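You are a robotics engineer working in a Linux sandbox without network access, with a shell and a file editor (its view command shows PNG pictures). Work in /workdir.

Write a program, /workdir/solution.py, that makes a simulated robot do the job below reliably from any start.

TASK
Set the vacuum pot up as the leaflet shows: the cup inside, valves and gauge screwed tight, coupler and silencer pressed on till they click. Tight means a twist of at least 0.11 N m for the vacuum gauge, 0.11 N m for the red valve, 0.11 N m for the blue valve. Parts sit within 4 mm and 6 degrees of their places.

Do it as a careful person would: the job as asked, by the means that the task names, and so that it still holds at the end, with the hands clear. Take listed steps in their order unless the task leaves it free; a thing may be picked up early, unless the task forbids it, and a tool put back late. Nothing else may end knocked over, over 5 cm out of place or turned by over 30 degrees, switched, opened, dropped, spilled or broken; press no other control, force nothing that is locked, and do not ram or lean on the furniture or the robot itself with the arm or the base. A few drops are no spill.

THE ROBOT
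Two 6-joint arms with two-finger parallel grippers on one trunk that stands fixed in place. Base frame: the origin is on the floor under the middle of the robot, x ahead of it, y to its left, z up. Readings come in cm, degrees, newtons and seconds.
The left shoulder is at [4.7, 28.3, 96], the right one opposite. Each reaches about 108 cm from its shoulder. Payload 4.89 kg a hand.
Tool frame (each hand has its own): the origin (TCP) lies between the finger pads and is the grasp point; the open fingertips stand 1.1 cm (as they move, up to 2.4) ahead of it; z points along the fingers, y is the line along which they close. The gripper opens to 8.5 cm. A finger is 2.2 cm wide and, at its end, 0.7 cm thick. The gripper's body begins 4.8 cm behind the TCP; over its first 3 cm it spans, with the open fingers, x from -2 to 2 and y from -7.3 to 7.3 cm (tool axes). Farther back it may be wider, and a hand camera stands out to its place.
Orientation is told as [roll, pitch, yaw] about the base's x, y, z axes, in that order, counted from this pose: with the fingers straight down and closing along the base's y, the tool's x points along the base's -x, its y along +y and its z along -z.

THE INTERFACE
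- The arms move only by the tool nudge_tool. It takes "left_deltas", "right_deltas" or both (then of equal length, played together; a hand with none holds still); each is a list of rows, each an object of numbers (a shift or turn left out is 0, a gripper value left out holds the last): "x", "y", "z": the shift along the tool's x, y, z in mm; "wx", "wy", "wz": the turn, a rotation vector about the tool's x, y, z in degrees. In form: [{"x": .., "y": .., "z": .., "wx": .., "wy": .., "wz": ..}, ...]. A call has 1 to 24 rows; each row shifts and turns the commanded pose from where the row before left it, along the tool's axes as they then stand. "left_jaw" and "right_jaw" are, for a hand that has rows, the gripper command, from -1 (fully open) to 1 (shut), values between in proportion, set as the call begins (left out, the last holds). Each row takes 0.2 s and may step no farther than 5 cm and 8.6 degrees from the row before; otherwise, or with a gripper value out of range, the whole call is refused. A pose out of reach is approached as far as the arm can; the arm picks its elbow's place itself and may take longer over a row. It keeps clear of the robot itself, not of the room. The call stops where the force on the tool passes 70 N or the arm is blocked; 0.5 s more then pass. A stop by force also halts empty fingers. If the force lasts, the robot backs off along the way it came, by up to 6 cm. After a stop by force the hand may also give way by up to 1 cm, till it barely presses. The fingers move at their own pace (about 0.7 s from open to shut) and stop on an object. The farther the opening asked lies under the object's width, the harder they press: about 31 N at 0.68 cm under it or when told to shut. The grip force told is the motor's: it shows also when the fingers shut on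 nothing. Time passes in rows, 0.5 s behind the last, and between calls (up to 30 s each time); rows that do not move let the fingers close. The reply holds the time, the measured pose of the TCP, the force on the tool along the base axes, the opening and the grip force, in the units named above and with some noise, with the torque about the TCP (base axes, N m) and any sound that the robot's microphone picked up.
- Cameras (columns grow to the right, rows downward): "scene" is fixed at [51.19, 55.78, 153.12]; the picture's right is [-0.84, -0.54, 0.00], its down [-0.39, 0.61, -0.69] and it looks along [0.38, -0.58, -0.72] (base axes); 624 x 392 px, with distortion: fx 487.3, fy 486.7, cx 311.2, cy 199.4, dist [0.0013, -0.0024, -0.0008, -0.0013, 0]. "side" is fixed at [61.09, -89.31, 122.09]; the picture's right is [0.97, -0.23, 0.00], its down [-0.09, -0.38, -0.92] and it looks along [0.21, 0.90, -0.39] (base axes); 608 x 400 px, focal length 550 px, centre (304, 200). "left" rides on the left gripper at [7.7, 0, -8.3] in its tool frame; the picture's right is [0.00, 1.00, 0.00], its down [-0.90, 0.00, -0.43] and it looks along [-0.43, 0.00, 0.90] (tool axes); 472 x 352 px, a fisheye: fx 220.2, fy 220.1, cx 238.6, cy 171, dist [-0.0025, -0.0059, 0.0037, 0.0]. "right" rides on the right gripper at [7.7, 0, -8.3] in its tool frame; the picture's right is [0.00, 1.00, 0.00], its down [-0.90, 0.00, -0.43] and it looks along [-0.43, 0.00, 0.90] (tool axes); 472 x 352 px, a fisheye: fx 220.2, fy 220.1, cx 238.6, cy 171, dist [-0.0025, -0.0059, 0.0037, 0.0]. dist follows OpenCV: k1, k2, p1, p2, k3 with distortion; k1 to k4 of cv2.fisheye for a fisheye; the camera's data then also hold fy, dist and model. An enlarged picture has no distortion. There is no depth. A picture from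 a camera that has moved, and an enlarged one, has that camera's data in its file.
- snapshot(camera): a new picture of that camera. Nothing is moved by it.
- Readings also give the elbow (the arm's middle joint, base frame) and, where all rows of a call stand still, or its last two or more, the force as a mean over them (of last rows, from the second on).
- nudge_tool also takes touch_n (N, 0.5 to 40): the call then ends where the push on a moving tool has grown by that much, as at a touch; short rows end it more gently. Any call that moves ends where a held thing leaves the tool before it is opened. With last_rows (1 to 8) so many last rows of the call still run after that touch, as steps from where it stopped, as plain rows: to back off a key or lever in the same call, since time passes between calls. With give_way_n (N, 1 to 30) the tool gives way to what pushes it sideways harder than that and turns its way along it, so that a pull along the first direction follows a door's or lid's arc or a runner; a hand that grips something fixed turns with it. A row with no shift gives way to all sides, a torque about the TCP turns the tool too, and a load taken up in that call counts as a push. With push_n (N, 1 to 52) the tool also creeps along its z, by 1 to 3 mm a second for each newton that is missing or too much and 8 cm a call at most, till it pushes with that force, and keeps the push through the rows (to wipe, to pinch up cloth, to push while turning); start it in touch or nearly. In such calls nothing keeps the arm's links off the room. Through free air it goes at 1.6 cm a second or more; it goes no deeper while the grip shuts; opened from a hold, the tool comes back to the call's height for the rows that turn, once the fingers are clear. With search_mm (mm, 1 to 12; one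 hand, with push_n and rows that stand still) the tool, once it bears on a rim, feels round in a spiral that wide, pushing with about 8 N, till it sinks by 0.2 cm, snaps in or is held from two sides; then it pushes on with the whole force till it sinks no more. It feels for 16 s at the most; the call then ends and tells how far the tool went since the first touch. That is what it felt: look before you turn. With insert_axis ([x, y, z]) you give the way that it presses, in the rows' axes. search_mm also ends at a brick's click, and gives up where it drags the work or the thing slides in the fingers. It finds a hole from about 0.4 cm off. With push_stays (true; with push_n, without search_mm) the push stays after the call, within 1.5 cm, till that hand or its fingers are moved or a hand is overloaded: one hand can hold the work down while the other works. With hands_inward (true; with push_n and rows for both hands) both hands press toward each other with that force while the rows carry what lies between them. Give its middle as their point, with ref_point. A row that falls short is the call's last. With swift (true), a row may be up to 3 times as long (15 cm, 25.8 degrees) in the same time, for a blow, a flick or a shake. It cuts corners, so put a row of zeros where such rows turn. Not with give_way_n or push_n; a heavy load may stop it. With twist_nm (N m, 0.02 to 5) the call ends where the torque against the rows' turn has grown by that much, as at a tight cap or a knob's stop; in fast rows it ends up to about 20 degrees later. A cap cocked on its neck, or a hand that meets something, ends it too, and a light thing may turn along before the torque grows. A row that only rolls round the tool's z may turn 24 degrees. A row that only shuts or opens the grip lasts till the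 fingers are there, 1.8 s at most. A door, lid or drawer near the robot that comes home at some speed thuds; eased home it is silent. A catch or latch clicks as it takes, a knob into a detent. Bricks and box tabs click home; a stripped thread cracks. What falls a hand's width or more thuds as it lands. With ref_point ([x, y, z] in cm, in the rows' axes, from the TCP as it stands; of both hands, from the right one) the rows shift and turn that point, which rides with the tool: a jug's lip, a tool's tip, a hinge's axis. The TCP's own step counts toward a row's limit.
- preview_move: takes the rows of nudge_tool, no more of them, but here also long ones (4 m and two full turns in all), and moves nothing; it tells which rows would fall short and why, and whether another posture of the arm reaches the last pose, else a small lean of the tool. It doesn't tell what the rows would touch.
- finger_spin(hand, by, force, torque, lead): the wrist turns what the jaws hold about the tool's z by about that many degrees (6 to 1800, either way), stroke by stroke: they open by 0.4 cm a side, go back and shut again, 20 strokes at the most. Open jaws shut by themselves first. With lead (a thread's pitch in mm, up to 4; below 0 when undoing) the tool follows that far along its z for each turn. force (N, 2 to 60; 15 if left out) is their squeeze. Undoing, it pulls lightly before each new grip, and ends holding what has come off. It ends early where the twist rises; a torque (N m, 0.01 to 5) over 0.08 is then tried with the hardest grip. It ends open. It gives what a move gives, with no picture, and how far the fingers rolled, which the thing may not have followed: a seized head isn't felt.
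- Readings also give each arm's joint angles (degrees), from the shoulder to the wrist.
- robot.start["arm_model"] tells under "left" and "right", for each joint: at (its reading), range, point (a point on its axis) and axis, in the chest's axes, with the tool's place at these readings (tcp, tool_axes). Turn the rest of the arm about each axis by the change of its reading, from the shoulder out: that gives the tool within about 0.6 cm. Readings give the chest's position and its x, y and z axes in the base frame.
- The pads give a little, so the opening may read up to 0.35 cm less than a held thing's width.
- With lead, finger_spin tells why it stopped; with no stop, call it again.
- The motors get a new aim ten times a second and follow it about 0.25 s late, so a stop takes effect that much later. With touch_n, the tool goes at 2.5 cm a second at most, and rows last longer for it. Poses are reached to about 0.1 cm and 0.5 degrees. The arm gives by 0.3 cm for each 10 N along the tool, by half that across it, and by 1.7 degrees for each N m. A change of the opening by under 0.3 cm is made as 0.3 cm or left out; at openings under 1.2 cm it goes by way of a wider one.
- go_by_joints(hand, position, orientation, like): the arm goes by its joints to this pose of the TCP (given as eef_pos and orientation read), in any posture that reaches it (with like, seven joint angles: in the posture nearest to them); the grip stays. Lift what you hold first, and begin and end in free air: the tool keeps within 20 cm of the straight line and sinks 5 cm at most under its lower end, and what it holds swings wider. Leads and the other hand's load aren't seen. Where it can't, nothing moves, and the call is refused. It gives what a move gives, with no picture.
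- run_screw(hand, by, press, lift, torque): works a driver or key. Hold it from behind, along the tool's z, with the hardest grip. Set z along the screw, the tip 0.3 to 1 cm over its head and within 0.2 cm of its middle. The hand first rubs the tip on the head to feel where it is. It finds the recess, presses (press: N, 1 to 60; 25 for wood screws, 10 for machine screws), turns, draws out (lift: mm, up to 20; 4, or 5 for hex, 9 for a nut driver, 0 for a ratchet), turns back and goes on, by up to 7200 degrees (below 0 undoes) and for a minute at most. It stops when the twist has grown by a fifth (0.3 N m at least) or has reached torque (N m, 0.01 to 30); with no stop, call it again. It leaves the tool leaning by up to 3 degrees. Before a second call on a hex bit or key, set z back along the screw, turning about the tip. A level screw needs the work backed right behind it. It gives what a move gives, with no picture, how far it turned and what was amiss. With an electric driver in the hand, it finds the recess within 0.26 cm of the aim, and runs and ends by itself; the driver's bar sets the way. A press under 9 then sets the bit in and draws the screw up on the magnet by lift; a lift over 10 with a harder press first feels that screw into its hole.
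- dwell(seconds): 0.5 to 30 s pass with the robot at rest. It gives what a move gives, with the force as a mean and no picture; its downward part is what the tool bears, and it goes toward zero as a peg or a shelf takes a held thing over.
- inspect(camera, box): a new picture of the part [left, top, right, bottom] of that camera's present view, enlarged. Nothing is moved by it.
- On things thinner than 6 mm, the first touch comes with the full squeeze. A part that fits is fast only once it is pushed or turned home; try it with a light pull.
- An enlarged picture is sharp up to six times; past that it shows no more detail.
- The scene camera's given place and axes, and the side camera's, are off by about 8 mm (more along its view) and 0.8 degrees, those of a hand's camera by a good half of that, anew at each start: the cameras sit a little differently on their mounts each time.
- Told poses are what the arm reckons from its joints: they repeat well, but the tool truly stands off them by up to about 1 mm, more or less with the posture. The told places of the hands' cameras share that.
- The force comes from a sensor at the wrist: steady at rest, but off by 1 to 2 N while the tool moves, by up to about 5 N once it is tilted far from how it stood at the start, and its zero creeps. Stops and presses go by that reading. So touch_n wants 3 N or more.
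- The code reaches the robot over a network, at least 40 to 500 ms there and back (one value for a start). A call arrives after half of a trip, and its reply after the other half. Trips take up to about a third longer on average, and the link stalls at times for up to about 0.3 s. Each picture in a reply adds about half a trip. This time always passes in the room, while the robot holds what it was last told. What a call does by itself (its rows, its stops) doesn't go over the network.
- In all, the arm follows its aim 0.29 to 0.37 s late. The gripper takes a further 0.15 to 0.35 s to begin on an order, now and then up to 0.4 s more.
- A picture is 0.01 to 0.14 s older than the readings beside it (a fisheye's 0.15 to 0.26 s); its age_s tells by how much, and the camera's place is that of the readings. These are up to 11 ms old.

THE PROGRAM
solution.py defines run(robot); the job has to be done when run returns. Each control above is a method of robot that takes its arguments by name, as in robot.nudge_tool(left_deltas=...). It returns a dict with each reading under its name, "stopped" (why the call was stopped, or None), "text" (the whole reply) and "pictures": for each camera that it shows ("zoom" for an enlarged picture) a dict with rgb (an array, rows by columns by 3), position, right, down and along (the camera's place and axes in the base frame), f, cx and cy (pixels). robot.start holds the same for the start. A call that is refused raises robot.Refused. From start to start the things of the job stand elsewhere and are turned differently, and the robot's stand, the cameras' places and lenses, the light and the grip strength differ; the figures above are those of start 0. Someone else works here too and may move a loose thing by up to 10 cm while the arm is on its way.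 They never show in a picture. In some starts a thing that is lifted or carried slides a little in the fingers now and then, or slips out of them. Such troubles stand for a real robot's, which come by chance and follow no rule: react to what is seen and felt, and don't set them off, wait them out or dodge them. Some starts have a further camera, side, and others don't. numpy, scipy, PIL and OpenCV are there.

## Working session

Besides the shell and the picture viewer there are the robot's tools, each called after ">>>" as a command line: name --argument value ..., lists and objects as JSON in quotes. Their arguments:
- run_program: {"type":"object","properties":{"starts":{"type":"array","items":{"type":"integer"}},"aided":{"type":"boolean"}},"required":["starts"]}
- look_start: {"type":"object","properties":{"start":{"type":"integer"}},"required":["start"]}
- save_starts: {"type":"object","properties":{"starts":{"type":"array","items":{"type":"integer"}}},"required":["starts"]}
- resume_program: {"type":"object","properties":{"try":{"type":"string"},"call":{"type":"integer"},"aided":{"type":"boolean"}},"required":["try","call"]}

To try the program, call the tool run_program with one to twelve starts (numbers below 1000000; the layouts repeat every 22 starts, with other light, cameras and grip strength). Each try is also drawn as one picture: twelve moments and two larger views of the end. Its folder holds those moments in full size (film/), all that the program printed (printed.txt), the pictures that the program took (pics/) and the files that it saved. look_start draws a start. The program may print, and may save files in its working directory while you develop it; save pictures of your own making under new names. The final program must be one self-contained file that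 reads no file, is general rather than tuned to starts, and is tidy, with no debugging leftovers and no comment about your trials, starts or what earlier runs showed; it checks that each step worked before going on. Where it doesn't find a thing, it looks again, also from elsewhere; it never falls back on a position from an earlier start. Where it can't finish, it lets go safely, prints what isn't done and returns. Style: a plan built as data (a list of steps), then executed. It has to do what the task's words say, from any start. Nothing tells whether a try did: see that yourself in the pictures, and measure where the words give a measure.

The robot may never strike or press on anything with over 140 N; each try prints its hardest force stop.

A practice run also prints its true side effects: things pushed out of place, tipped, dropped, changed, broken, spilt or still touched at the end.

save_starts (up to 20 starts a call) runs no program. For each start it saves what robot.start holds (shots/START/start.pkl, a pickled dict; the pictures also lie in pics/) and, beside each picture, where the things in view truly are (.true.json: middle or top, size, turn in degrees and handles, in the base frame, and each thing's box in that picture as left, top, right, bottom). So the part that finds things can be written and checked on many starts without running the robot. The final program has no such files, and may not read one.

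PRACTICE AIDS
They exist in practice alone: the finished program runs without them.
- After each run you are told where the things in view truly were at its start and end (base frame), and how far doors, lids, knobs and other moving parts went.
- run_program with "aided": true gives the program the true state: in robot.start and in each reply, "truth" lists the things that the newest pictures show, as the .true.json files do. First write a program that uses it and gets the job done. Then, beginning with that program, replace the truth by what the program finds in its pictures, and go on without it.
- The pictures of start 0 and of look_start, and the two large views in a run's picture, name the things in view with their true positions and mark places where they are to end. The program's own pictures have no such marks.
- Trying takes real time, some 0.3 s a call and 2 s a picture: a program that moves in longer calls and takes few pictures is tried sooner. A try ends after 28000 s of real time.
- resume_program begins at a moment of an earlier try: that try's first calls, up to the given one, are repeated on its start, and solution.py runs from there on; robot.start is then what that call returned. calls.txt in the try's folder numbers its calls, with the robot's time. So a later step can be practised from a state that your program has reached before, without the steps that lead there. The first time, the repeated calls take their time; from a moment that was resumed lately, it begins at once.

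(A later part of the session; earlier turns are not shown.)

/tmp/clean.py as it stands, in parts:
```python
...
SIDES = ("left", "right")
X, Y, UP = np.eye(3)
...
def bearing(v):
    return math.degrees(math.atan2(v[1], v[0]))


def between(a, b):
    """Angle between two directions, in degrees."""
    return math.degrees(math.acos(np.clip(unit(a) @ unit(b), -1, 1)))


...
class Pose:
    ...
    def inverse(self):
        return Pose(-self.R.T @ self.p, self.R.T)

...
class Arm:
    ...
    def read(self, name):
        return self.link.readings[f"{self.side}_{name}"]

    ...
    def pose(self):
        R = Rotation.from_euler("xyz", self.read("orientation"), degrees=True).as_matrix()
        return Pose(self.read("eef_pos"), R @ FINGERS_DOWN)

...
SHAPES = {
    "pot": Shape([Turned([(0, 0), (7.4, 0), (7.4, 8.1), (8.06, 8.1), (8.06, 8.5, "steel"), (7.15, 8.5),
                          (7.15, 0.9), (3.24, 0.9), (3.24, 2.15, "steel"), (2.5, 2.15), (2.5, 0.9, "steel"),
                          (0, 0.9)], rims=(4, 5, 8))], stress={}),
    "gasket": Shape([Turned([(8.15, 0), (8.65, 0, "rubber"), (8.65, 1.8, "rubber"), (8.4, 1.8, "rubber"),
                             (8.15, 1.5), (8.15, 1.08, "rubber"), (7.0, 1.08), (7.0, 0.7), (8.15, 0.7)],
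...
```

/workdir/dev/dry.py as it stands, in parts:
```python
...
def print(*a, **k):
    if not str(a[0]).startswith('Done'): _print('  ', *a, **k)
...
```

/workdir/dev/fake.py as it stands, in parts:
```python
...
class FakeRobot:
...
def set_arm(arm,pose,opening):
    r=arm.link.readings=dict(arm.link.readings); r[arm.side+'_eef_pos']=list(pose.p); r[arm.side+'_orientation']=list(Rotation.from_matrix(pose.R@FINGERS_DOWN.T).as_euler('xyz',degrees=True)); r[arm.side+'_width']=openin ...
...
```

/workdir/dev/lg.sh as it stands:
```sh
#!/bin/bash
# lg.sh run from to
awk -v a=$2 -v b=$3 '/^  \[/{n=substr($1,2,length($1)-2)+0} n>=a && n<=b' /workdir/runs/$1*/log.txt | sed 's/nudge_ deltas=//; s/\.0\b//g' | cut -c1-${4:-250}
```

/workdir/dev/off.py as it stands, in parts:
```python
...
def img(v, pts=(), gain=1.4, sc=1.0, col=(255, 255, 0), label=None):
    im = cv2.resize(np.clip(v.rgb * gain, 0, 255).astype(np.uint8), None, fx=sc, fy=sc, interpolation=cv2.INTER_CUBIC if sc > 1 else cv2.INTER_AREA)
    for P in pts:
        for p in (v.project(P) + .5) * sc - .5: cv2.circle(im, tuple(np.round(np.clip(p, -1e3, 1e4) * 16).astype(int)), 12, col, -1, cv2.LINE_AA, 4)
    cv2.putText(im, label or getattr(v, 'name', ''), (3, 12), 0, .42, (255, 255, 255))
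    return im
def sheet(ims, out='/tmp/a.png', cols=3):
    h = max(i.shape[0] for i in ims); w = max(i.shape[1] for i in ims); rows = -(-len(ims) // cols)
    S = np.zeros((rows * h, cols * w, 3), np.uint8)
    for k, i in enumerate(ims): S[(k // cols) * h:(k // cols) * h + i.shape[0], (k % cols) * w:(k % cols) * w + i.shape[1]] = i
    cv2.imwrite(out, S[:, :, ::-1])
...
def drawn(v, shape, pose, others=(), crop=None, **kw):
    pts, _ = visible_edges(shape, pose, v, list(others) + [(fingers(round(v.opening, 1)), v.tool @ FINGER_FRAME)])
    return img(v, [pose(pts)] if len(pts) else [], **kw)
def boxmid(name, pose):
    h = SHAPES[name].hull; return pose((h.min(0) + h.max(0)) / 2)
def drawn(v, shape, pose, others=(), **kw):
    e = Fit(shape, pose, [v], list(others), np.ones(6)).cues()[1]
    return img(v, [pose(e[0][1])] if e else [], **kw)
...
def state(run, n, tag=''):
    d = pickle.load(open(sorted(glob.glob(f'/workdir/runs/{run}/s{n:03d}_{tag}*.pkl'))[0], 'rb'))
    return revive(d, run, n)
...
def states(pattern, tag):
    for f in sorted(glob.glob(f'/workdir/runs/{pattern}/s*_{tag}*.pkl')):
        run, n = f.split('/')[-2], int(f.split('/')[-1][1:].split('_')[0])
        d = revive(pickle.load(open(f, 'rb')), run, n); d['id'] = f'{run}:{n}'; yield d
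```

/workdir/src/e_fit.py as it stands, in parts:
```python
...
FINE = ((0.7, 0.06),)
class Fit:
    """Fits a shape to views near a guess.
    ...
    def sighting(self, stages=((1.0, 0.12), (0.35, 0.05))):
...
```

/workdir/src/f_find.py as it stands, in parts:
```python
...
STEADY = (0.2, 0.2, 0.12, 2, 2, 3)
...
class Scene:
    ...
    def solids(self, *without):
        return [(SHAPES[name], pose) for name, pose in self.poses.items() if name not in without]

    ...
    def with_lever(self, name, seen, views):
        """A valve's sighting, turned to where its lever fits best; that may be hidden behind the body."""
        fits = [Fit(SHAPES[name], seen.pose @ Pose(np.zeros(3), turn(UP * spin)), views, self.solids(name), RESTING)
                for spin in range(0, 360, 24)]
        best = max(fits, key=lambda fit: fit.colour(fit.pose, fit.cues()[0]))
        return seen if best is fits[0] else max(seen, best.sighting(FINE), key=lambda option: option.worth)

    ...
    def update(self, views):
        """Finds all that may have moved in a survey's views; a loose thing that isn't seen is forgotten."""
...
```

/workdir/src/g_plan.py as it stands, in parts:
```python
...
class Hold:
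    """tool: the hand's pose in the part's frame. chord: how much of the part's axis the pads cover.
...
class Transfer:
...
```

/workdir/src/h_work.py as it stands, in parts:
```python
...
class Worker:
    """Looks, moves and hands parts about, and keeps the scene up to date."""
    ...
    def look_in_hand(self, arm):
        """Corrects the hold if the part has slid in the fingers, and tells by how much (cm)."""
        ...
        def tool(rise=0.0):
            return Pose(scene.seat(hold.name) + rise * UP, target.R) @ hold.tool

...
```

```bash
cd /workdir/dev; cat hooks.py; cat off.py; cat dry.py; cat mc.py; cat mkdump.py; cat resume.py; cat drop.py; cat fake.py
```

```text
# ---- development hooks
import pickle, time, traceback
np.set_printoptions(suppress=True, linewidth=200, precision=2)
TRUTH = {}
NAMES = {'pot': 'vacuum pot', 'gasket': 'gasket', 'lid': 'pot lid', 'cup': 'silicone cup', 'gauge': 'vacuum gauge', 'red valve': 'red valve', 'blue valve': 'blue valve', 'silencer': 'silencer', 'coupler': 'hose coupler', 'board': 'fittings board'}
_LOG = open('log.txt', 'w')
_T0 = time.process_time()
_N = [0]
LIMIT = [2400]
def log(*a): print(*a, file=_LOG, flush=True)
_call = Link.call
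def _logged(self, control, **kw):
    try:
        rep = _call(self, control, **kw)
    except Exception as e:
        log('  REFUSED', control, repr(e)[:300]); raise
    _N[0] += 1
    if self.readings['clock'] > LIMIT[0]: log('TIME LIMIT'); raise SystemExit('time limit')
    for th in rep.get('truth') or []: TRUTH[th['name']] = dict(th, n=_N[0])
    if control != 'inspect':
        h = kw.get('hand') or ('left' if 'left_deltas' in kw else 'right')
        l = self.readings
        extra = ' / '.join(x for x in rep['text'].split('\n') if not x.startswith(('left_', 'right_', 'chest', 'clock', 'left joints', 'right joints', 'stops so far')))
        opt = {k: (len(v) if 'deltas' in k else (round(v, 2) if isinstance(v, float) else v)) for k, v in kw.items() if k not in ('hand', 'insert_axis')}
        log(f'  [{_N[0]}] {l["clock"]} {h[0].upper()} {control[:6]}', ' '.join(f'{k.replace("_deltas","").replace("left_","").replace("right_","")}={v}' for k, v in opt.items()), l[h + '_eef_pos'], l[h + '_orientation'], 'F', l[h + '_wrist_force'], 'M', l[h + '_moment'], 'w', l[h + '_width'], l[h + '_gripper_force'], '|', extra[:500])
    return rep
Link.call = _logged
_enlarge = enlarge
def enlarge(arm, point, radius):
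    v = _enlarge(arm, point, radius)
    v.name = f'v{_N[0]:03d}'
    ok, jpg = cv2.imencode('.png', v.rgb.astype(np.uint8))
    pic = dict(png=jpg, position=v.told.p, along=v.told.axis, right=v.told.R[:, 0], f=v.f, cx=v.centre[0], cy=v.centre[1])
    pickle.dump(dict(pic=pic, tool=(v.tool.p, v.tool.R), opening=v.opening, mount=arm.mount, cast=arm.cast, side=arm.side, truth=dict(TRUTH), point=np.array(point), radius=radius), open(v.name + '.pkl', 'wb'))
    return v
def boxmid(name, pose):
    h = SHAPES[name].hull; return pose((h.min(0) + h.max(0)) / 2)
def told(name, pose):
    if pose is None: return f'{name} NONE'
    s = f'{name} {boxmid(name, pose)} t{between(pose.axis, UP):.0f}'
    t = TRUTH.get(NAMES[name])
    if t: s += f' ERR {boxmid(name, pose) - np.array(t["centre"])} dt{between(pose.axis, UP) - t["tilt"]:.0f}' + (' (old)' if t['n'] < _N[0] - 3 else '')
    return s
def _wrap(owner, name, after):
    f = getattr(owner, name) if not isinstance(owner, dict) else owner[name]
    def g(*a, **k):
        t = time.process_time(); r = f(*a, **k); after(r, time.process_time() - t, *a, **k); return r
    if isinstance(owner, dict): owner[name] = g
    else: setattr(owner, name, g)
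def _dump(scene, tag, **more):
    pickle.dump(dict(poses={k: (p.p, p.R) for k, p in scene.poses.items()}, mounted=list(scene.mounted), home=set(scene.home), table=dict(vars(scene.table)) if tag == 'update' else None, truth=dict(TRUTH), **more), open(f's{_N[0]:03d}_{tag}.pkl', 'wb'))
_IN = [0]
def _examined(self, name, pose, r, views):
    log(f'EXAMINE {told(name, r.pose)} {r.colour:.2f}+{r.outline:.2f} moved {np.linalg.norm(boxmid(name, r.pose) - boxmid(name, pose)) if r.pose else 0:.2f}', *[v.name for v in views])
    _dump(self, 'examine' + name[:3], name=name, guess=(pose.p, pose.R), found=((r.pose or pose).p, (r.pose or pose).R), views=[v.name for v in views])
_search = Scene.search
def _search2(self, name, views, **k):
    t = time.process_time(); _IN[0] = 1
    try: r = _search(self, name, views, **k)
    finally: _IN[0] = 0
    if k: _examined(self, name, self.poses[name], r, views)
    else: log(f'SEARCH {told(name, r.pose)} {r.colour:.2f}+{r.outline:.2f} {time.process_time() - t:.0f}s')
    return r
Scene.search = _search2
_wrap(Scene, 'update', lambda r, t, s, views: _dump(s, 'update', views=[v.name for v in views]))
_wrap(Worker, 'all_agree', lambda r, t, w, name, seen, views: r or log('DISAGREE', name))
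_refit = Scene.refit
def _refit2(self, name, pose, views, **k):
    r = _refit(self, name, pose, views, **k)
    if not _IN[0]: _examined(self, name, pose, r, views)
    return r
Scene.refit = _refit2
_wrap(Worker, 'confirm', lambda r, t, w, arm, name: log('CONFIRM', told(name, w.scene.poses[name]), f'v{_N[0]:03d}'))
_in_hand = Worker.look_in_hand
def _in_hand2(w, arm):
    h = w.load(arm); before = arm.pose @ h.tool.inverse(); _dump(w.scene, 'inhand', name=h.name, guess=(before.p, before.R), views=[f'v{_N[0] + 1:03d}']); r = _in_hand(w, arm); after = arm.pose @ h.tool.inverse()
    log(f'INHAND {r} before', told(h.name, before), '| after', told(h.name, after), f'v{_N[0]:03d}')
    return r
Worker.look_in_hand = _in_hand2
def _planned(T, t, scene, arms, *a, **k):
    import sys; name = sys._getframe(2).f_locals['name']
    _dump(scene, 'plan', name=name)
    if not T: return log('PLAN', name, 'NONE', f'{t:.0f}s')
    a = scene.poses[name] @ T.hold.tool; b = T.target @ T.hold.tool
    log('PLAN', name, T.arm.side, 'cost %.2f chord %.1f w %.1f open %.1f tilt %d/%d roll %d/%d slack %.1f/%.1f room %.2f/%.2f' % (T.cost, T.hold.chord, T.hold.width, T.hold.opening, between(a.axis, -UP), between(b.axis, -UP), T.arm.roll(a), T.arm.roll(b), T.arm.slack(a), T.arm.slack(b), approach_room(scene, T.arm, a, T.hold.opening), approach_room(scene, T.arm, b, T.hold.opening, [name])), T.hold.tool.p, 'to', T.target.p, f'{t:.0f}s')
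_wrap(globals(), 'plan_transfer', _planned)
_wrap(globals(), 'plan_slide', lambda r, t, *a: log('SLIDE', r.arm.side, r.track[0], r.shift, r.blocked, f'cost {r.cost:.1f} chord {r.hold.chord:.1f} {t:.0f}s'))
_wrap(globals(), 'calibrate', lambda r, t, arm: log('CALIB', arm.side, f'{r[1]:.2f}', r[0], arm.cast, f'{t:.0f}s'))
_wrap(Worker, 'adjust_mounts', lambda r, t, w, *a: log('ADJUST', *[a.mount for a in w.arms], f'{t:.0f}s'))
_wrap(Worker, 'touch_table', lambda r, t, *a: log(f'TABLE {r:.2f}'))
def _trouble(self, *a):
    Exception.__init__(self, *a); log('TROUBLE', *a, '@', '<'.join(f.name for f in traceback.extract_stack()[-2:-8:-1] if f.name != 'g'))
Trouble.__init__ = _trouble
_print = print
def print(*a, **k):
    if 'file' not in k:
        log('PRINT', *a, f'(call {_N[0]}, cpu {time.process_time() - _T0:.0f})')
        if str(a[0]).startswith('Done'): return
        a = (f'[{_N[0]}]', *a)
    _print(*a, **k)
_run = run
def run(robot):
    try: _run(robot)
    except SystemExit: print('TIME LIMIT')
    except Exception:
        log(traceback.format_exc()); raise
    print('END', f'cpu {time.process_time() - _T0:.0f}')
import glob, sys
exec(''.join(open(f).read() for f in sorted(glob.glob('/workdir/src/[a-y]_*.py'))))
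import pickle, time
np.set_printoptions(suppress=True, linewidth=200, precision=3)
def load(f, mount=None):
    d = pickle.load(open(f, 'rb'))
    if 'png' in d['pic']: d['pic']['rgb'] = cv2.imdecode(d['pic']['png'], 1)
    v = View(d['pic'], d['side'], Pose(*d['tool']), d['opening'], d['mount'] if mount is None else mount, d.get('cast', np.zeros(3))); v.d = d; v.name = f.split('/')[-1][:-4]
    return v
def ring(c, r, n=60, a0=0, a1=360):
    a = np.radians(a0 + (np.arange(n) + .5) * (a1 - a0) / n)
    return np.array(c) + r * np.stack([np.cos(a), np.sin(a), 0 * a], 1), np.stack([-np.sin(a), np.cos(a), 0 * a], 1)
def img(v, pts=(), gain=1.4, sc=1.0, col=(255, 255, 0), label=None):
    im = cv2.resize(np.clip(v.rgb * gain, 0, 255).astype(np.uint8), None, fx=sc, fy=sc, interpolation=cv2.INTER_CUBIC if sc > 1 else cv2.INTER_AREA)
    for P in pts:
        for p in (v.project(P) + .5) * sc - .5: cv2.circle(im, tuple(np.round(np.clip(p, -1e3, 1e4) * 16).astype(int)), 12, col, -1, cv2.LINE_AA, 4)
    cv2.putText(im, label or getattr(v, 'name', ''), (3, 12), 0, .42, (255, 255, 255))
    return im
def sheet(ims, out='/tmp/a.png', cols=3):
    h = max(i.shape[0] for i in ims); w = max(i.shape[1] for i in ims); rows = -(-len(ims) // cols)
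    S = np.zeros((rows * h, cols * w, 3), np.uint8)
    for k, i in enumerate(ims): S[(k // cols) * h:(k // cols) * h + i.shape[0], (k % cols) * w:(k % cols) * w + i.shape[1]] = i
    cv2.imwrite(out, S[:, :, ::-1])
def plane(v, O, U, W, ru, rw, px, step=.5, gain=1.4):
    a = np.arange(ru[0], ru[1], px); b = np.arange(rw[0], rw[1], px)
    im = np.clip(sample(v.rgb, v.project(np.array(O, float) + a[None, :, None] * np.array(U) + b[:, None, None] * np.array(W))) * gain, 0, 255).astype(np.uint8); ov = im.copy()
    for a in np.arange(np.ceil(ru[0] / step) * step, ru[1], step):
        x = int(round((a - ru[0]) / px)); cv2.line(ov, (x, 0), (x, im.shape[0]), (255, 255, 0), 1); cv2.putText(im, '%g' % round(a, 2), (x + 2, 10), 0, .35, (255, 255, 0))
    for a in np.arange(np.ceil(rw[0] / step) * step, rw[1], step):
        y = int(round((a - rw[0]) / px)); cv2.line(ov, (0, y), (im.shape[1], y), (255, 255, 0), 1); cv2.putText(im, '%g' % round(a, 2), (0, y - 2), 0, .35, (255, 255, 0))
    return cv2.addWeighted(im, .78, ov, .22, 0)
def runviews(n, pat='*'): return [load(f) for f in sorted(glob.glob(f'/workdir/runs/{n}*/v*{pat}.pkl'))]

NAMES = {'pot': 'vacuum pot', 'gasket': 'gasket', 'lid': 'pot lid', 'cup': 'silicone cup', 'gauge': 'vacuum gauge', 'red valve': 'red valve', 'blue valve': 'blue valve', 'silencer': 'silencer', 'coupler': 'hose coupler', 'board': 'fittings board'}
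def views(n, run='006'):
    vs = runviews(f'{run}_start{n}'); m = {v.d['side']: v.d['mount'] for v in vs}
    for v in vs: v.remount(m[v.d['side']])
    if run == '006':
        for side in m:
            c = colour_cast([v for v in vs if v.d['side'] == side and v.name.endswith('sur')][1])
            for v in vs:
                if v.d['side'] == side: v.tints -= np.float32(c); v.cast = c
    return vs
def drawn(v, shape, pose, others=(), crop=None, **kw):
    pts, _ = visible_edges(shape, pose, v, list(others) + [(fingers(round(v.opening, 1)), v.tool @ FINGER_FRAME)])
    return img(v, [pose(pts)] if len(pts) else [], **kw)
def boxmid(name, pose):
    h = SHAPES[name].hull; return pose((h.min(0) + h.max(0)) / 2)
def drawn(v, shape, pose, others=(), **kw):
    e = Fit(shape, pose, [v], list(others), np.ones(6)).cues()[1]
    return img(v, [pose(e[0][1])] if e else [], **kw)
def V(run, name): return load(glob.glob(f'/workdir/runs/{run}*/{name}.pkl')[0]) if '_' in run else None
def state(run, n, tag=''):
    d = pickle.load(open(sorted(glob.glob(f'/workdir/runs/{run}/s{n:03d}_{tag}*.pkl'))[0], 'rb'))
    return revive(d, run, n)
def revive(d, run, n):
    ups = [f for f in sorted(glob.glob(f'/workdir/runs/{run}/s*_update.pkl')) if int(f.split('/')[-1][1:].split('_')[0]) <= n]
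    t = Table.__new__(Table); t.__dict__.update(pickle.load(open(ups[-1], 'rb'))['table']); t.__dict__.setdefault("fringe", t.out_of_bounds & False)
    sc = Scene(t); sc.poses = {k: Pose(*v) for k, v in d['poses'].items()}; sc.mounted = d['mounted']; sc.home = d['home']
    d['scene'] = sc; d['V'] = [load(f'/workdir/runs/{run}/{v}.pkl') for v in d.get('views', [])]
    for k in ('guess', 'found'):
        if k in d: d[k] = Pose(*d[k])
    return d
def states(pattern, tag):
    for f in sorted(glob.glob(f'/workdir/runs/{pattern}/s*_{tag}*.pkl')):
        run, n = f.split('/')[-2], int(f.split('/')[-1][1:].split('_')[0])
        d = revive(pickle.load(open(f, 'rb')), run, n); d['id'] = f'{run}:{n}'; yield d
"""Dry run of the whole plan with instant, exact moves. usage: dry.py run:n[:seed] ..."""
exec(open('off.py').read()); exec(open('fake.py').read().replace('from off import *', ''))
import traceback
VERB = '-v' in sys.argv
class Dry:
    class Refused(Exception): pass
    def __init__(s): s.start = FakeRobot(0).start
def play(arm, poses, opening=None, **o):
    W.rows += len(poses)
    for a, b in zip([arm.aim] + poses, poses):
        assert np.linalg.norm(a.p - b.p) <= 5 and np.linalg.norm(turn_of(a.R.T @ b.R)) <= 8.6, 'row too long'
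        if arm.slack(b) < -0.2: print('   SLACK', round(arm.slack(b), 1), [f.name for f in traceback.extract_stack()[-7:-1]])
        h = W.load(arm)
        if h and (b @ h.tool.inverse()).p[2] > 82.5: W.high += 1
    w = arm.opening if opening is None else opening
    if opening is not None and W.width and opening < W.width: w = W.width
    stop = None; end = poses[-1]; f = [x.name for x in traceback.extract_stack()[-5:-1]]
    if 'feel' in f and ('insert' in f or 'press' in f): stop = 'touch'; end = end.shifted(0.9 * UP)
    if 'feel' in f and 'set_down' in f: stop = 'touch'; end = end.shifted(3 * UP)
    set_arm(arm, end, w); r = arm.link.readings; r[arm.side + '_gripper_force'] = 30 * (opening is None or w > opening)
    if 'twist_nm' in o:
        W.strokes += 1
        if W.strokes % 3 == 0: r[arm.side + '_moment'] = [0, 0, .3]
    elif opening: r[arm.side + '_moment'] = [0, 0, 0]
    if 'push_n' in o: arm.link.clicked = True
    return dict(stopped=stop, text='')
Arm.play = play
def examine(w, arm, name, *along):
    for arm in sorted(w.arms, key=lambda o: o is not arm):
        tools = plan_looks(w.scene, arm, name, 0)
        if tools: break
    else: raise Trouble('no look')
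    for t in tools: w.travel(arm, t, FULL_OPENING)
    return w.scene.poses[name]
Worker.examine = examine; Worker.confirm = lambda *a: None; Worker.look_in_hand = lambda *a: False; Worker.survey = lambda w: w.park()
_pick = Worker.pick
def pick(w, T):
    w.width = T.hold.width; a = w.scene.poses[T.hold.name] @ T.hold.tool; b = T.target @ T.hold.tool
    w.notes.append(f'{T.hold.name[:3]}{T.arm.side[0].upper()}{T.cost:.1f}' + ('' if span(T.target.p, w.scene.seat(T.hold.name)) < 1 else '(aside)'))
    if VERB: print('  ', w.notes[-1], 'tilt %d/%d' % (between(a.axis, -UP), between(b.axis, -UP)), w.scene.poses[T.hold.name].p.round(), T.target.p.round())
    _pick(w, T)
Worker.pick = pick
_pw = plan_way
def plan_way(scene, arm, goal, load=None):
    t = time.time(); r = _pw(scene, arm, goal, load)
    if load and goal.p[2] > arm.aim.p[2] + 5:
        low = [s for s in r if s.p[2] < arm.aim.p[2] + 3.5]
        W.notes[-1] += '(%d)' % min(scene.table.at(scene.table.to_edge, (q @ load.tool.inverse()).p) for q in r + [goal] if q.p[2] > arm.aim.p[2] + 5); W.cpu = max(W.cpu, time.time() - t)
        if VERB: print('     way', arm.aim.p.round(), *[s.p.round() for s in r], '%.1fs' % (time.time() - t))
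    return r
def wrapstep(f, width):
    def g(w, name): w.width = width(name); return f(w, name)
    return g
PLAN[:] = [replace(s, actions=tuple({look_round: lambda *a: None, tighten: wrapstep(tighten, lambda n: TURNING_GRIPS[n][0]), press: wrapstep(press, lambda n: 0), draw_near: wrapstep(draw_near, lambda n: 2.4)}.get(a, a) for a in s.actions)) for s in PLAN]
_W = Worker; _print = print
def print(*a, **k):
    if not str(a[0]).startswith('Done'): _print('  ', *a, **k)
def shuffled(sc, seed):
    rng = np.random.default_rng(seed)
    if seed % 2:
        mirror = lambda p: Pose([p.p[0], -p.p[1], p.p[2]], turn(UP * -2 * bearing(p.axis if p.axis[2] < .9 else p.R[:, 0])) @ p.R)
        sc.poses = {k: mirror(p) for k, p in sc.poses.items()}
        for k, v in vars(sc.table).items():
            if k not in ('height', 'points'): setattr(sc.table, k, v[:, ::-1])
    for name in ('gauge', 'red valve', 'blue valve', 'silencer', 'coupler', 'lid'):
        p = sc.poses[name]; m = p(SHAPES[name].middle)
        for _ in range(20):
            R = turn(UP * rng.uniform(0, 360)); q = Pose(m + R @ (p.p - m), R @ p.R)
            if gap(q(SHAPES[name].hull), sc.solids(name)).min() > 0.4: sc.poses[name] = q; break
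for arg in [a for a in sys.argv[1:] if a != '-v']:
    run_, seed = (arg.split(':') + ['0'])[:2]
    sc = next(states(run_, 'update'))['scene']
    for k in list(sc.poses): sc.put(k, sc.poses[k])
    if int(seed): shuffled(sc, int(seed))
    W = _W(Dry()); W.scene = sc; W.rows = W.high = W.width = W.strokes = W.cpu = 0; W.notes = []; Worker = lambda r: W; t0 = time.time()
    run(Dry()); _print(arg, *W.notes, 'pot', sc.poses['pot'].p[:2].round(), f'rows {W.rows} high {W.high} waycpu {W.cpu:.1f} {time.time() - t0:.0f}s', flush=True)
"""Monte Carlo: small parts dropped round the slid pot."""
exec(open('off.py').read()); exec(open('fake.py').read().replace('from off import *', ''))
class Dry:
    def __init__(s): s.start = FakeRobot(0).start
rng=np.random.default_rng(int(sys.argv[1])); N=int(sys.argv[2])
pool=[d for d in states('026_start[456]*','plan') if d['name'] in ('gauge','red valve','blue valve','silencer','coupler') and 'lid' in d['mounted'] and d['name'] not in d['mounted']]
W=Worker(Dry()); out=[]
for it in range(N):
    d=pool[rng.integers(len(pool))]; sc=d['scene']; name=d['name']; sh=SHAPES[name]; old=sc.poses[name]; W.scene=sc
    while True:
        r=rng.uniform(8,22); a=rng.uniform(0,360); rest=[x for x in LOOKS[name].rests if x!=UPRIGHT]; rest=rest[0] if name=='gauge' else rest[rng.integers(len(rest))]
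        R=attitude(rest,rng.uniform(0,360)); p=sc.poses['pot'].p+r*heading(a); pose=Pose(rested(sh,R,sh.middle,p),R)
        if gap(pose(np.vstack([sh.hull,sh.spots])),sc.solids(name)).min()>0 and sc.table.at(sc.table.to_edge,p)>1.5 and sc.table.at(sc.table.to_clutter,p)>1 and p[0]<104: break
    sc.poses[name]=pose; t=time.time()
    T=plan_transfer(sc,W.arms,holds(name,pose,GRIPS[name].leans),lambda arm:list(seat_targets(sc,arm,name)),W.whim); res='direct'
    if not T:
        T=W.plan_aside(name,pose(sh.hull),W.nearest(sc.seat(name)),W.arms); res='aside %.1f'%T.hold.width if T else 'NONE'
    print(d['id'],name,'r %.0f a %.0f'%(r,wrap(a)),p[:2].round(),len(sc.mounted),res,'%.0fs'%(time.time()-t),flush=True)
    if not T: pickle.dump((d['id'],name,pose.p,pose.R),open(f'/tmp/dead_{sys.argv[1]}_{it}.pkl','wb'))
    sc.poses[name]=old
from off import *
run, n, tag = sys.argv[1], int(sys.argv[2]), sys.argv[3]
d = state(run, n, tag); sc = d['scene']
if 'found' in d: sc.poses[d['name']] = d['found'].at_height(sc.level(d['name'])) if d['name'] in sc.mounted else d['found']
cams = {}
for f in sorted(glob.glob(f'/workdir/runs/{run}/v0[0-4]*.pkl')):
    v = pickle.load(open(f, 'rb')); cams[v['side']] = (v['mount'], v['cast'])
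print('DUMP =', repr(pickle.dumps(dict(height=sc.table.height, poses={k: (p.p, p.R) for k, p in sc.poses.items()}, mounted=sc.mounted, home=sc.home, cams=cams)).hex()))


def revived(robot, folder, dump, update):
    w = Worker(robot); d = pickle.loads(bytes.fromhex(dump))
    w.scene = Scene(Table(d['height'], [], [])); w.scene.table.to_clutter = w.scene.table.to_clutter + 50
    w.scene.poses = {k: Pose(*v) for k, v in d['poses'].items()}; w.scene.mounted = d['mounted']; w.scene.home = d['home']
    for a in w.arms: a.mount, a.cast = d['cams'][a.side]
    return w

# ---- development only: drop each part once on its way to the seat, to exercise the recovery
LIMIT[0] = 3300
DROP = {}
_W = [None]
_init = Worker.__init__
def _init2(self, robot):
    _init(self, robot); _W[0] = self
    rng = np.random.default_rng(int(abs(robot.start['left_eef_pos'][1] * robot.start['right_eef_pos'][2]) * 100) + SALT)
    for name, ds in CHOICES.items(): DROP[name] = float(rng.choice(ds))
    log('DROPS', DROP)
Worker.__init__ = _init2
_play = Arm.play
def _play2(arm, poses, opening=None, **options):
    w = _W[0]; hold = w.load(arm)
    if hold and hold.name in DROP and SEATS[hold.name].on in w.scene.mounted and span(w.held.target.p, w.scene.seat(hold.name)) < 1:
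        for k, pose in enumerate(poses):
            there = pose @ hold.tool.inverse()
            if span(there.p, w.scene.seat(hold.name)) < DROP[hold.name]:
                r = _play(arm, poses[:k + 1], **options)
                if r['stopped']: return r
                log('DROP', hold.name, there.p, 'seat', w.scene.seat(hold.name)); del DROP[hold.name]
                _play(arm, [arm.aim] * 3, opening=min(hold.width + 1.5, 8.5)); r = _play(arm, [arm.aim], opening=hold.width + 1.2)
                return dict(r, stopped='test drop')
    return _play(arm, poses, opening, **options)
Arm.play = _play2
from off import *
class FakeRobot:
    def __init__(s,n): s.start=pickle.load(open(f'/workdir/shots/{n}/start.pkl','rb'))
def arms_of(n=0):
    link=Link(FakeRobot(n)); return [Arm(link,s) for s in SIDES]
def set_arm(arm,pose,opening):
    r=arm.link.readings=dict(arm.link.readings); r[arm.side+'_eef_pos']=list(pose.p); r[arm.side+'_orientation']=list(Rotation.from_matrix(pose.R@FINGERS_DOWN.T).as_euler('xyz',degrees=True)); r[arm.side+'_width']=opening; arm.aim=arm.pose
def plan_seat(sc,arms,name): return plan_transfer(sc,arms,holds(name,sc.poses[name],GRIPS[name].leans),lambda arm:list(seat_targets(sc,arm,name)),lambda:0)
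```

```bash
cd /workdir; cat src/a_base.py src/b_arm.py src/e_fit.py
```

```text
import math
import re
from collections import Counter
from dataclasses import dataclass, field, replace
from functools import lru_cache
from itertools import chain, combinations, islice, product, takewhile

import cv2
import numpy as np
from scipy.spatial import cKDTree
from scipy.spatial.transform import Rotation

SIDES = ("left", "right")
X, Y, UP = np.eye(3)


class Trouble(Exception):
    """A step did not come out as it should."""


# ---------------------------------------------------------------- geometry

def unit(v):
    v = np.asarray(v, float)
    return v / (np.linalg.norm(v, axis=-1, keepdims=True) + 1e-12)


def flat(v):
    return np.asarray(v, float) * [1, 1, 0]


def span(a, b):
    """Level distance between two points."""
    return math.hypot(a[0] - b[0], a[1] - b[1])


def heading(degrees):
    return np.array([math.cos(math.radians(degrees)), math.sin(math.radians(degrees)), 0.0])


def bearing(v):
    return math.degrees(math.atan2(v[1], v[0]))


def between(a, b):
    """Angle between two directions, in degrees."""
    return math.degrees(math.acos(np.clip(unit(a) @ unit(b), -1, 1)))


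def wrap(degrees):
    return (degrees + 180) % 360 - 180


def turn(rotvec):
    """Matrix (or stack of matrices) of a rotation vector in degrees."""
    return Rotation.from_rotvec(rotvec, degrees=True).as_matrix()


def turn_of(matrix):
    return Rotation.from_matrix(matrix).as_rotvec(degrees=True)


def axes(z, x):
    """Axes with the given z, and with x as near to the given one as can be."""
    z = unit(z)
    y = unit(np.cross(z, x))
    return np.column_stack([np.cross(y, z), y, z])


@dataclass
class Pose:
    p: np.ndarray
    R: np.ndarray = field(default_factory=lambda: np.eye(3))

    def __post_init__(self):
        self.p = np.array(self.p, float)

    def __matmul__(self, other):
        return Pose(self.p + self.R @ other.p, self.R @ other.R)

    def __call__(self, points):
        return self.p + np.asarray(points, float) @ self.R.T

    def local(self, points):
        return (np.asarray(points, float) - self.p) @ self.R

    def inverse(self):
        return Pose(-self.R.T @ self.p, self.R.T)

    def shifted(self, by):
        return Pose(self.p + by, self.R)

    def at_height(self, z):
        return Pose([self.p[0], self.p[1], z], self.R)

    @property
    def axis(self):
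        return self.R[:, 2]


# ---------------------------------------------------------------- arms

FULL_OPENING = 8.5
PAD_HALF, PAD_LENGTH = 1.1, 3.74
ROLL_LIMIT = 168.0
CAMERA = Pose([7.7, 0, -8.3], axes([-0.431, 0, 0.902], Y))
FINGERS_DOWN = np.diag([-1.0, 1.0, -1.0])
BALL = unit([corner for corner in product((-1, 0, 1), (-1, 0, 1), (-1, 0)) if any(corner)])


def tip_depth(opening):
    """How far the fingertips stand ahead of the TCP; they swing on 5.75 cm links."""
    return math.sqrt(5.75 ** 2 - (opening / 2 - 0.57) ** 2) - 3.3


class Link:
    """The robot's controls, with the newest readings."""

    def __init__(self, robot):
        self.robot = robot
        self.readings = robot.start
        self.clicked = False

    def call(self, control, **arguments):
        reply = getattr(self.robot, control)(**arguments)
        if "left_eef_pos" in reply:
            self.readings = reply
        self.clicked |= bool(re.search(r"heard:.*(snap|click)", reply["text"]))
        return reply

    def take_click(self):
        """Whether a click was heard since this was last asked."""
        clicked, self.clicked = self.clicked, False
        return clicked


class Arm:
    """One arm: its kinematics, its readings and its plain moves."""

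    def __init__(self, link, side):
        self.link, self.side = link, side
        model = link.robot.start["arm_model"][side]
        base, shoulder, _, elbow, wrist1, wrist2, wrist3 = np.array(model["point"], float)
        across = unit(model["axis"][1])
        self.base = base + link.readings["chest position"]
        self.upper = np.linalg.norm(np.cross(elbow - shoulder, across))
        self.fore = np.linalg.norm(np.cross(wrist1 - elbow, across))
        self.offset = (wrist2 - base) @ across
        self.knuckle = abs((wrist3 - wrist2) @ unit(model["axis"][5]))
        self.hand = abs((model["tcp"] - wrist2) @ unit(model["axis"][6]))
        self.aim = self.pose
        self.parking = Pose([48, 1.25 * self.base[1], 105], FINGERS_DOWN)
        self.mount, self.cast = np.zeros(6), np.zeros(3)

    def read(self, name):
        return self.link.readings[f"{self.side}_{name}"]

    @property
    def pose(self):
        R = Rotation.from_euler("xyz", self.read("orientation"), degrees=True).as_matrix()
        return Pose(self.read("eef_pos"), R @ FINGERS_DOWN)

    @property
    def opening(self):
        return self.read("width")

    @property
    def gripping(self):
        return self.read("gripper_force") > 2 and self.opening > 0.3

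    @property
    def twist(self):
        """The torque on the tool about the upright."""
        return self.read("moment")[2]

    def outward(self, point):
        return unit(flat(point - self.base))

    def leaning(self, p, tilt):
        """The tool at a point, with its fingers tilted outwards from straight down."""
        out = self.outward(p)
        return Pose(p, turn(np.cross(out, UP) * tilt) @ axes(-UP, -out))

    def wrist(self, p, z):
        """For a TCP and finger direction: the wrist's centre, the shoulder's axis, the knuckle's."""
        centre = p - self.hand * z
        lean = math.degrees(math.asin(np.clip(self.offset / span(centre, self.base), -1, 1)))
        across = heading(bearing(centre - self.base) - lean + 90)
        return centre, across, unit(np.cross(z, across))

    def roll(self, pose):
        knuckle = self.wrist(pose.p, pose.axis)[2]
        return math.degrees(math.atan2(knuckle @ pose.R[:, 1], -knuckle @ pose.R[:, 0]))

    def with_roll(self, p, z, roll):
        return Pose(p, axes(z, -self.wrist(p, z)[2]) @ turn(UP * roll))

    def reach(self, pose):
        """How much reach is left at a pose (cm)."""
        centre, across, knuckle = self.wrist(pose.p, pose.axis)
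        return self.upper + self.fore - np.linalg.norm(np.cross(centre - self.knuckle * knuckle - self.base, across))

    def slack(self, pose):
        """The reach left, or less near the ends of the wrist's ranges; negative where the arm can't take the pose."""
        sideways = np.sign(self.offset) * self.wrist(pose.p, pose.axis)[1] @ pose.axis
        return min(self.reach(pose), 0.3 * (ROLL_LIMIT - abs(self.roll(pose))), 30 * (0.84 - abs(sideways - 0.07)))

    def bulk(self, pose):
        """Points round the wrist's housings."""
        centre, across, knuckle = self.wrist(pose.p, pose.axis)
        hubs = centre - self.knuckle * knuckle + np.outer([-8, 0, 8], across)
        return (np.vstack([hubs, centre])[:, None] + 7 * BALL).reshape(-1, 3)

    def leg(self, a, b, step, swing):
        """Poses from a to b: straight for the TCP, and the way round that the wrist allows."""
        roll_a, roll_b = self.roll(a), self.roll(b)
        tip, whole = unit(np.cross(a.axis, b.axis)) * between(a.axis, b.axis), turn_of(a.R.T @ b.R)

        def directly(t):
            return Pose(a.p + t * (b.p - a.p), a.R @ turn(whole * t))

        def by_roll(t):
            return self.with_roll(a.p + t * (b.p - a.p), turn(tip * t) @ a.axis, roll_a + t * (roll_b - roll_a))

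        rolls = [self.roll(directly(t)) for t in np.linspace(0, 1, 5)]
        at = directly if np.linalg.norm(whole) < 100 and np.abs(np.diff(rolls)).max() < 60 else by_roll
        count = max(math.ceil(np.linalg.norm(b.p - a.p) / step), 1 if at is directly else 4)
        for _ in range(5):
            poses = [at(t) for t in np.linspace(0, 1, count + 1)]
            widest = max(np.linalg.norm(turn_of(p.R.T @ q.R)) for p, q in zip(poses, poses[1:]))
            if widest <= swing:
                break
            count = min(math.ceil(count * widest / swing), count + 40)
        return poses[1:]

    def route(self, stops, start=None, step=4.5, swing=7.8):
        poses = [start or self.aim]
        for stop in stops:
            poses += self.leg(poses[-1], stop, step, swing)
        return poses[1:]

    def rows(self, poses):
        rows = []
        for a, b in zip([self.aim] + poses, poses):
            numbers = np.r_[10 * a.local(b.p), turn_of(a.R.T @ b.R)].round(4)
            rows.append(dict(zip(("x", "y", "z", "wx", "wy", "wz"), map(float, numbers))))
        return rows

    def play(self, poses, opening=None, **options):
        """Follows the poses, a row for each, until the end or a stop. Gives the last reply."""
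        if opening is not None:
            options[f"{self.side}_jaw"] = float(np.clip(1 - 2 * opening / FULL_OPENING, -1, 1))
        for first in range(0, len(poses), 24):
            batch = poses[first:first + 24]
            reply = self.link.call("nudge_tool", **{f"{self.side}_deltas": self.rows(batch)}, **options)
            self.aim = batch[-1]
            if reply["stopped"] or "out of reach" in reply["text"] or "push_n" in options:
                self.aim = self.pose
                break
        return reply

    def go(self, *stops, step=4.5, swing=7.8, rest=0, **options):
        poses = self.route(stops, step=step, swing=swing)
        reply = self.play(poses + poses[-1:] * rest, **options)
        if rest:
            self.aim = self.pose
        return reply

    def grip(self, opening):
        if self.play([self.aim], opening=opening)["stopped"]:
            self.play([self.aim], opening=opening)
        return self.opening



# ---------------------------------------------------------------- fitting a shape to pictures

@dataclass
class Sighting:
    pose: Pose
    colour: float = 0.0
    outline: float = 0.0

    @property
    def worth(self):
        return self.colour + self.outline


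def likeness(tints, tones, tolerances):
    return 1 / (1 + (((tints - tones) / tolerances) ** 2).sum(-1) ** 2)


def colour_match(shape, turns, places, views, usable, every=1):
    """For a batch of poses: how well the skin's colours, and not its surroundings', match the views.

    usable(view, pixels, every) tells which of the spots may be looked at."""
    spots, normals, tones, tolerances = (a[::every].astype(np.float32) for a in (
        shape.spots, shape.normals, shape.tones, shape.tolerances))
    middles, turns = places + turns @ shape.middle, np.swapaxes(turns, 1, 2).astype(np.float32)
    inside, around, seen, beside, whole = np.zeros((5, len(places)))
    for view in views:
        k = np.flatnonzero(view.shows(view.project(middles), -view.pixels(shape.radius / 2, middles)[:, None]))
        if not len(k):
            continue
        points, outwards = spots @ turns[k] + places[k, None].astype(np.float32), normals @ turns[k]
        facing = (outwards @ unit(view.camera.p - middles[k])[..., None].astype(np.float32))[..., 0]
        pixels = view.project(points)
        shown = view.shows(pixels) * usable(view, pixels, every)
        front, limb = np.maximum(facing, 0), shown * (np.abs(facing) < 0.3)
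        halo = view.project(points + 0.35 * outwards)
        inside[k] += (front * shown * likeness(sample(view.tints, pixels), tones, tolerances)).sum(1)
        around[k] += (limb * likeness(sample(view.tints, halo), tones, tolerances)).sum(1)
        seen[k] += (front * shown).sum(1)
        beside[k] += limb.sum(1)
        whole[k] = np.maximum(whole[k], front.sum(1))
    return inside / np.maximum(seen, 0.3 * whole + 1e-6) - 0.5 * around / (beside + 3)


FINE = ((0.7, 0.06),)


class Fit:
    """Fits a shape to views near a guess.

    spread: how far off the guess may be, along and about the axes of frame (cm, degrees).
    held: solids that are in the way in the last view only. hues: what colours count beside edges."""

    def __init__(self, shape, guess, views, others, spread, frame=np.eye(3), held=(), hues=1.0):
        self.shape, self.guess, self.pose, self.views = shape, guess, guess, views
        self.spread, self.frame, self.hues = np.array(spread, float), frame, hues
        self.blocking = {view: others + [view.fingers] for view in views}
        self.blocking[views[-1]] += held

    def nudged(self, x):
        """Turns and places of the pose shifted by x[:3] and turned about its middle by x[3:]."""
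        rotvec, axis = x[..., 3:] @ self.frame.T, self.pose.axis
        if not self.shape.keyed:
            rotvec = rotvec - (rotvec @ axis)[..., None] * axis
        turns = turn(rotvec) @ self.pose.R
        return turns, self.pose(self.shape.middle) + x[..., :3] @ self.frame.T - turns @ self.shape.middle

    def moved(self, x):
        return Pose(*self.nudged(x)[::-1])

    def strayed(self, turns, places):
        shift = places + turns @ self.shape.middle - self.guess(self.shape.middle)
        tip = np.degrees(np.cross(self.guess.axis, turns[..., 2]))
        return np.concatenate([shift @ self.frame, tip @ self.frame], -1) / self.spread

    def cues(self):
        """Which spots each view has in sight, and the edges that it shows."""
        shape, pose = self.shape, self.pose
        lifted, spots, edges = pose(shape.spots + 0.05 * shape.normals), {}, []
        for view in self.views:
            eye, others = view.camera.p, self.blocking[view]
            averted = shape.normals @ pose.R.T @ unit(eye - pose.p) < 0.3
            spots[view] = in_sight(lifted, eye, others) & (averted | in_sight(lifted, eye, [(shape, pose)]))
            points, tangents = shape.edges(pose.local(eye))
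            seen = view.shows(view.project(pose(points))) & in_sight(pose(points), eye, [(shape, pose)] + others)
            if seen.sum() > 10:
                edges.append((view, points[seen], tangents[seen]))
        return (lambda view, _, every: spots[view][::every]), edges

    def colour(self, pose, usable):
        return colour_match(self.shape, pose.R[None], pose.p[None], self.views, usable)[0]

    def roughly(self, scale, blur):
        usable, edges = self.cues()

        def score(xs):
            turns, places = self.nudged(xs)
            total = self.hues and self.hues * colour_match(self.shape, turns, places, self.views, usable, 2)
            for view, points, tangents in edges:
                pixels = view.project(points @ np.swapaxes(turns, 1, 2) + places[:, None])
                across = view.normals(self.pose(points), tangents @ self.pose.R.T)[1]
                width = round(max(1.0, view.pixels(blur, self.pose.p)))
                total += view.edge_score(pixels, across, width) / len(edges)
            return total - 0.004 * (self.strayed(turns, places) ** 2).sum(1)

        self.pose = self.moved(search(score, np.zeros(6), self.spread * scale, 7, 160)[0])

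    def denied(self, worth):
        """Whether enough of the thing would be in sight, and yet is not seen with that worth."""
        edges = self.cues()[1]
        whole = len(self.shape.edges(self.pose.local(self.views[0].camera.p))[0])
        return sum(len(points) for _, points, _ in edges) > 0.2 * whole and self.sighting(FINE).worth < worth

    def sighting(self, stages=((1.0, 0.12), (0.35, 0.05))):
        for scale, blur in stages:
            self.roughly(scale, blur)
        usable, edges = self.cues()
        if not edges:
            return Sighting(self.pose)

        def outline(x):
            there = self.moved(x)
            return [(view, there(points), tangents @ there.R.T) for view, points, tangents in edges]

        def prior(x):
            return np.r_[self.strayed(*self.nudged(x)), 0.3 * x / self.spread]

        x, share = polish(outline, np.zeros(6), (5, 4, 3), prior, 0.06)
        return Sighting(self.moved(x), self.colour(self.moved(x), usable), share)
```

```bash
cd /workdir/dev; export OMP_NUM_THREADS=1; cat > x.py <<'E'
exec(open('off.py').read()); exec(open('fake.py').read().replace('from off import *', ''))
class Dry:
    def __init__(s): s.start = FakeRobot(0).start
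W=Worker(Dry())
for d in states('026_*','inhand'):
    v=d['V'][0]; arm=W.arms[SIDES.index(v.side)]; set_arm(arm,v.tool,v.opening); W.scene=d['scene']
    h=Hold(d['name'], d['guess'].inverse()@arm.pose, v.opening, 1); W.held=Transfer(arm,h,None,0)
    W.glance=lambda *a: v
    t=time.time()
    try: r=W.look_in_hand(arm)
    except Trouble as e: r=str(e)
    after=arm.pose@h.tool.inverse(); m=SHAPES[d['name']].middle
    if r: print(d['id'],d['name'],r,(after(m)-d['guess'](m))@arm.pose.R, 'tip %.0f'%between(after.axis,d['guess'].axis),'%.1fs'%(time.time()-t),flush=True)
E
timeout 550 python x.py
```

```text
026_start45:293 gauge 2.0975860049049775 [-1.116  0.073  1.703] tip 2 0.9s
026_start47:123 gasket 0.5030361997817354 [-0.003  0.018  0.464] tip 1 0.9s
026_start49:62 cup 0.47663576100551625 [-0.151  0.017 -0.45 ] tip 0 0.7s
026_start53:259 blue valve 0.36335999500477895 [ 0.265 -0.006  0.039] tip 2 1.2s
026_start60:521 coupler 1.9787342129841798 [-1.258 -0.061 -0.999] tip 9 0.5s
```

```bash
cd /workdir/dev; export OMP_NUM_THREADS=1; cat > y.py <<'E'
exec(open('off.py').read())
for d in states('026_start55','examineblu'):
    sc=d['scene']; n=d['name']
    if not d['V']: continue
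    t=time.time()
    seen=Fit(SHAPES[n],d['found'],d['V'],sc.solids(n),STEADY).sighting(FINE)
    r=sc.with_lever(n,seen,d['V'])
    print(d['id'],n in sc.mounted,'spin %.0f worth %.2f -> %.0f %.2f'%(bearing(seen.pose.R[:,0]),seen.worth,bearing(r.pose.R[:,0]),r.worth),'tilt %.0f'%between(r.pose.axis,UP),'%.1fs'%(time.time()-t),flush=True)
for n in (332,370,402,421):
    d=state('026_start45',n,'update'); sc=d['scene']; t=time.time()
    sc.centre=np.array([80.,0,74]); sc.poses.pop('gauge',None)
    sc.update(d['V']); g=sc.poses.get('gauge')
    print(n,g and boxmid('gauge',g),{k:boxmid(k,sc.poses[k]).round() for k in sc.loose},'%.0fs'%(time.time()-t),flush=True)
E
timeout 550 python y.py
```

```text
026_start55:162 False spin -66 worth 1.14 -> -71 1.16 tilt 91 1.9s
026_start55:244 False spin -66 worth 1.18 -> -66 1.26 tilt 90 1.5s
026_start55:267 True spin 165 worth 1.12 -> 46 1.35 tilt 0 2.6s
026_start55:284 True spin 165 worth 1.08 -> -7 1.12 tilt 1 2.5s
026_start55:502 True spin 46 worth 1.23 -> 46 1.24 tilt 0 2.0s
026_start55:558 True spin 46 worth 1.30 -> 46 1.30 tilt 0 1.4s
026_start55:597 True spin 46 worth 1.15 -> 46 1.15 tilt 0 2.2s
026_start55:612 True spin 47 worth 1.11 -> 47 1.11 tilt 1 1.6s
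332 None {'red valve': array([75., 22., 75.]), 'silencer': array([ 69., -11.,  75.]), 'coupler': array([ 71., -27.,  75.])} 24s
370 None {'red valve': array([76., 21., 75.]), 'silencer': array([ 70., -11.,  75.]), 'coupler': array([ 71., -27.,  75.])} 25s
402 None {'red valve': array([76., 21., 75.]), 'silencer': array([ 70., -11.,  75.]), 'coupler': array([ 71., -27.,  75.])} 26s
421 None {'red valve': array([76., 21., 75.]), 'silencer': array([ 69., -11.,  75.]), 'coupler': array([ 71., -27.,  75.])} 24s
```

```bash
cd /workdir/dev; export OMP_NUM_THREADS=1; grep -n "INHAND\|TROUBLE\|PRINT" ../runs/026_start60/log.txt | cut -c1-220 | tail -8; ./lg.sh 026_start60 515 532 200; cat > x.py <<'E'
exec(open('off.py').read())
ims=[]
d=state('026_start60',521,'inhand'); v=d['V'][0]
ims+=[img(v),drawn(v,SHAPES['coupler'],d['guess'])]
d=state('026_start55',267,'examineblu'); sc=d['scene']; n=d['name']
seen=Fit(SHAPES[n],d['found'],d['V'],sc.solids(n),STEADY).sighting(FINE)
r=sc.with_lever(n,seen,d['V'])
for v in d['V']: ims+=[img(v),drawn(v,SHAPES[n],r.pose,sc.solids(n))]
sheet(ims,cols=2)
E
python x.py
```

```text
393:TROUBLE the coupler has moved @ confirm<pick<seat<run<run
394:PRINT Trouble with the coupler clicked onto the red valve: the coupler has moved. (call 407, cpu 186)
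432:INHAND False before silencer [79.13 -4.01 76.76] t98 | after silencer [79.13 -4.01 76.76] t98 v451
457:INHAND False before silencer [ 81.06 -20.16  93.57] t0 | after silencer [ 81.06 -20.16  93.57] t0 v476
480:PRINT Done: the silencer clicked onto the blue valve. (call 502, cpu 256)
500:INHAND True before coupler [ 88.37 -23.28  94.07] t0 | after coupler [ 88.21 -23.58  93.62] t1 v522
526:PRINT Done: the coupler clicked onto the red valve. (call 551, cpu 295)
529:PRINT END cpu 295 (call 553, cpu 295)
  [515] 1250.8 R nudge_ right=8 touch_n=5 [64.67, -28.46, 76.87] [0, -35.7, 16.8] F [0.7, 1.4, 0.8] M [-0.2, 0.16, -0.09] w 3.25 0 | 
  [516] 1252.3 R nudge_ right=1 jaw=1 [64.66, -28.47, 76.87] [0, -35.7, 16.8] F [0.6, 1.2, 0.8] M [-0.19, 0.18, -0.09] w 1.97 32.8 | 
  [517] 1253.4 R nudge_ right=2 [64.66, -28.46, 76.87] [0, -35.7, 16.8] F [1, 1.3, 0.7] M [-0.19, 0.2, -0.08] w 1.97 33.2 | 
  [518] 1255 R nudge_ right=5 [64.67, -28.45, 79.39] [0, -35.7, 16.8] F [0.6, 2, -0.1] M [-0.25, 0.12, -0.15] w 1.97 32.9 | 
  [519] 1261 R nudge_ right=24 [79.73, -11.64, 95.68] [33.7, -21.9, -28.5] F [-0.3, 1.8, 0.2] M [-0.26, 0.08, -0.16] w 1.97 32.9 | 
  [520] 1265.2 R nudge_ right=18 [87.44, -24.89, 94.62] [0.2, 55.2, -119.8] F [-0.4, 3.5, 0.5] M [-0.41, 0.12, -0.27] w 1.97 32.5 | 
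CONFIRM red valve [ 88.13 -23.07  87.33] t0 v521
INHAND True before coupler [ 88.37 -23.28  94.07] t0 | after coupler [ 88.21 -23.58  93.62] t1 v522
  [523] 1268.5 R nudge_ right=3 [87.61, -24.45, 95.15] [-0.7, 53.9, -120.6] F [-0.5, 2.7, 0.7] M [-0.37, 0.11, -0.24] w 1.97 32.7 | 
  [524] 1270.2 R nudge_ right=5 touch_n=6 [87.65, -24.46, 93.84] [-0.7, 53.9, -120.6] F [0.1, 3.4, 1.1] M [-0.45, 0.19, -0.2] w 1.97 32.9 | 
  [525] 1272.4 R nudge_ right=13 touch_n=4 [87.57, -24.45, 92.89] [-0.5, 54.1, -120.4] F [0.3, 2.2, 1.4] M [-0.26, 0.11, -0.15] w 1.97 32.5 | stopped in row 8 (right hand): the force on the tool chang
  [526] 1273.9 R nudge_ right=16 touch_n=5 [87.56, -24.46, 92.89] [-0.5, 54.1, -120.4] F [0.7, 2.1, 1.8] M [-0.26, 0.15, -0.09] w 1.97 32.6 | stopped in row 5 (right hand): the force on the tool chang
  [527] 1278.9 R nudge_ right=3 push_n=8 search_mm=5 [87.4, -24.68, 91.82] [-0.5, 54.5, -120.7] F [-0.3, 2.5, 1.8] M [-0.28, 0.11, -0.18] w 1.97 32.3 | the right tool went since the first touch: [-0.1
  [528] 1280.1 R nudge_ right=1 jaw=0.24 [87.4, -24.68, 91.82] [-0.5, 54.5, -120.7] F [-0.2, 2.4, 0.6] M [-0.28, 0.11, -0.18] w 3.28 0.1 | 
  [529] 1281.8 R nudge_ right=5 [85.83, -27.47, 94.09] [-0.5, 54.5, -120.7] F [0.1, 2.9, 1.1] M [-0.36, 0.16, -0.2] w 3.28 0.1 | 
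  [530] 1287.2 R nudge_ right=22 [84.26, -24.22, 100.82] [-0.1, -14.4, 12.6] F [0, 1, 0.4] M [-0.16, 0, -0.04] w 3.28 0 | 
  [531] 1288.9 R nudge_ right=1 jaw=-1 [84.26, -24.23, 100.81] [-0.1, -14.4, 12.6] F [0, 1, 0.4] M [-0.15, 0, -0.05] w 8.53 0 | 
```

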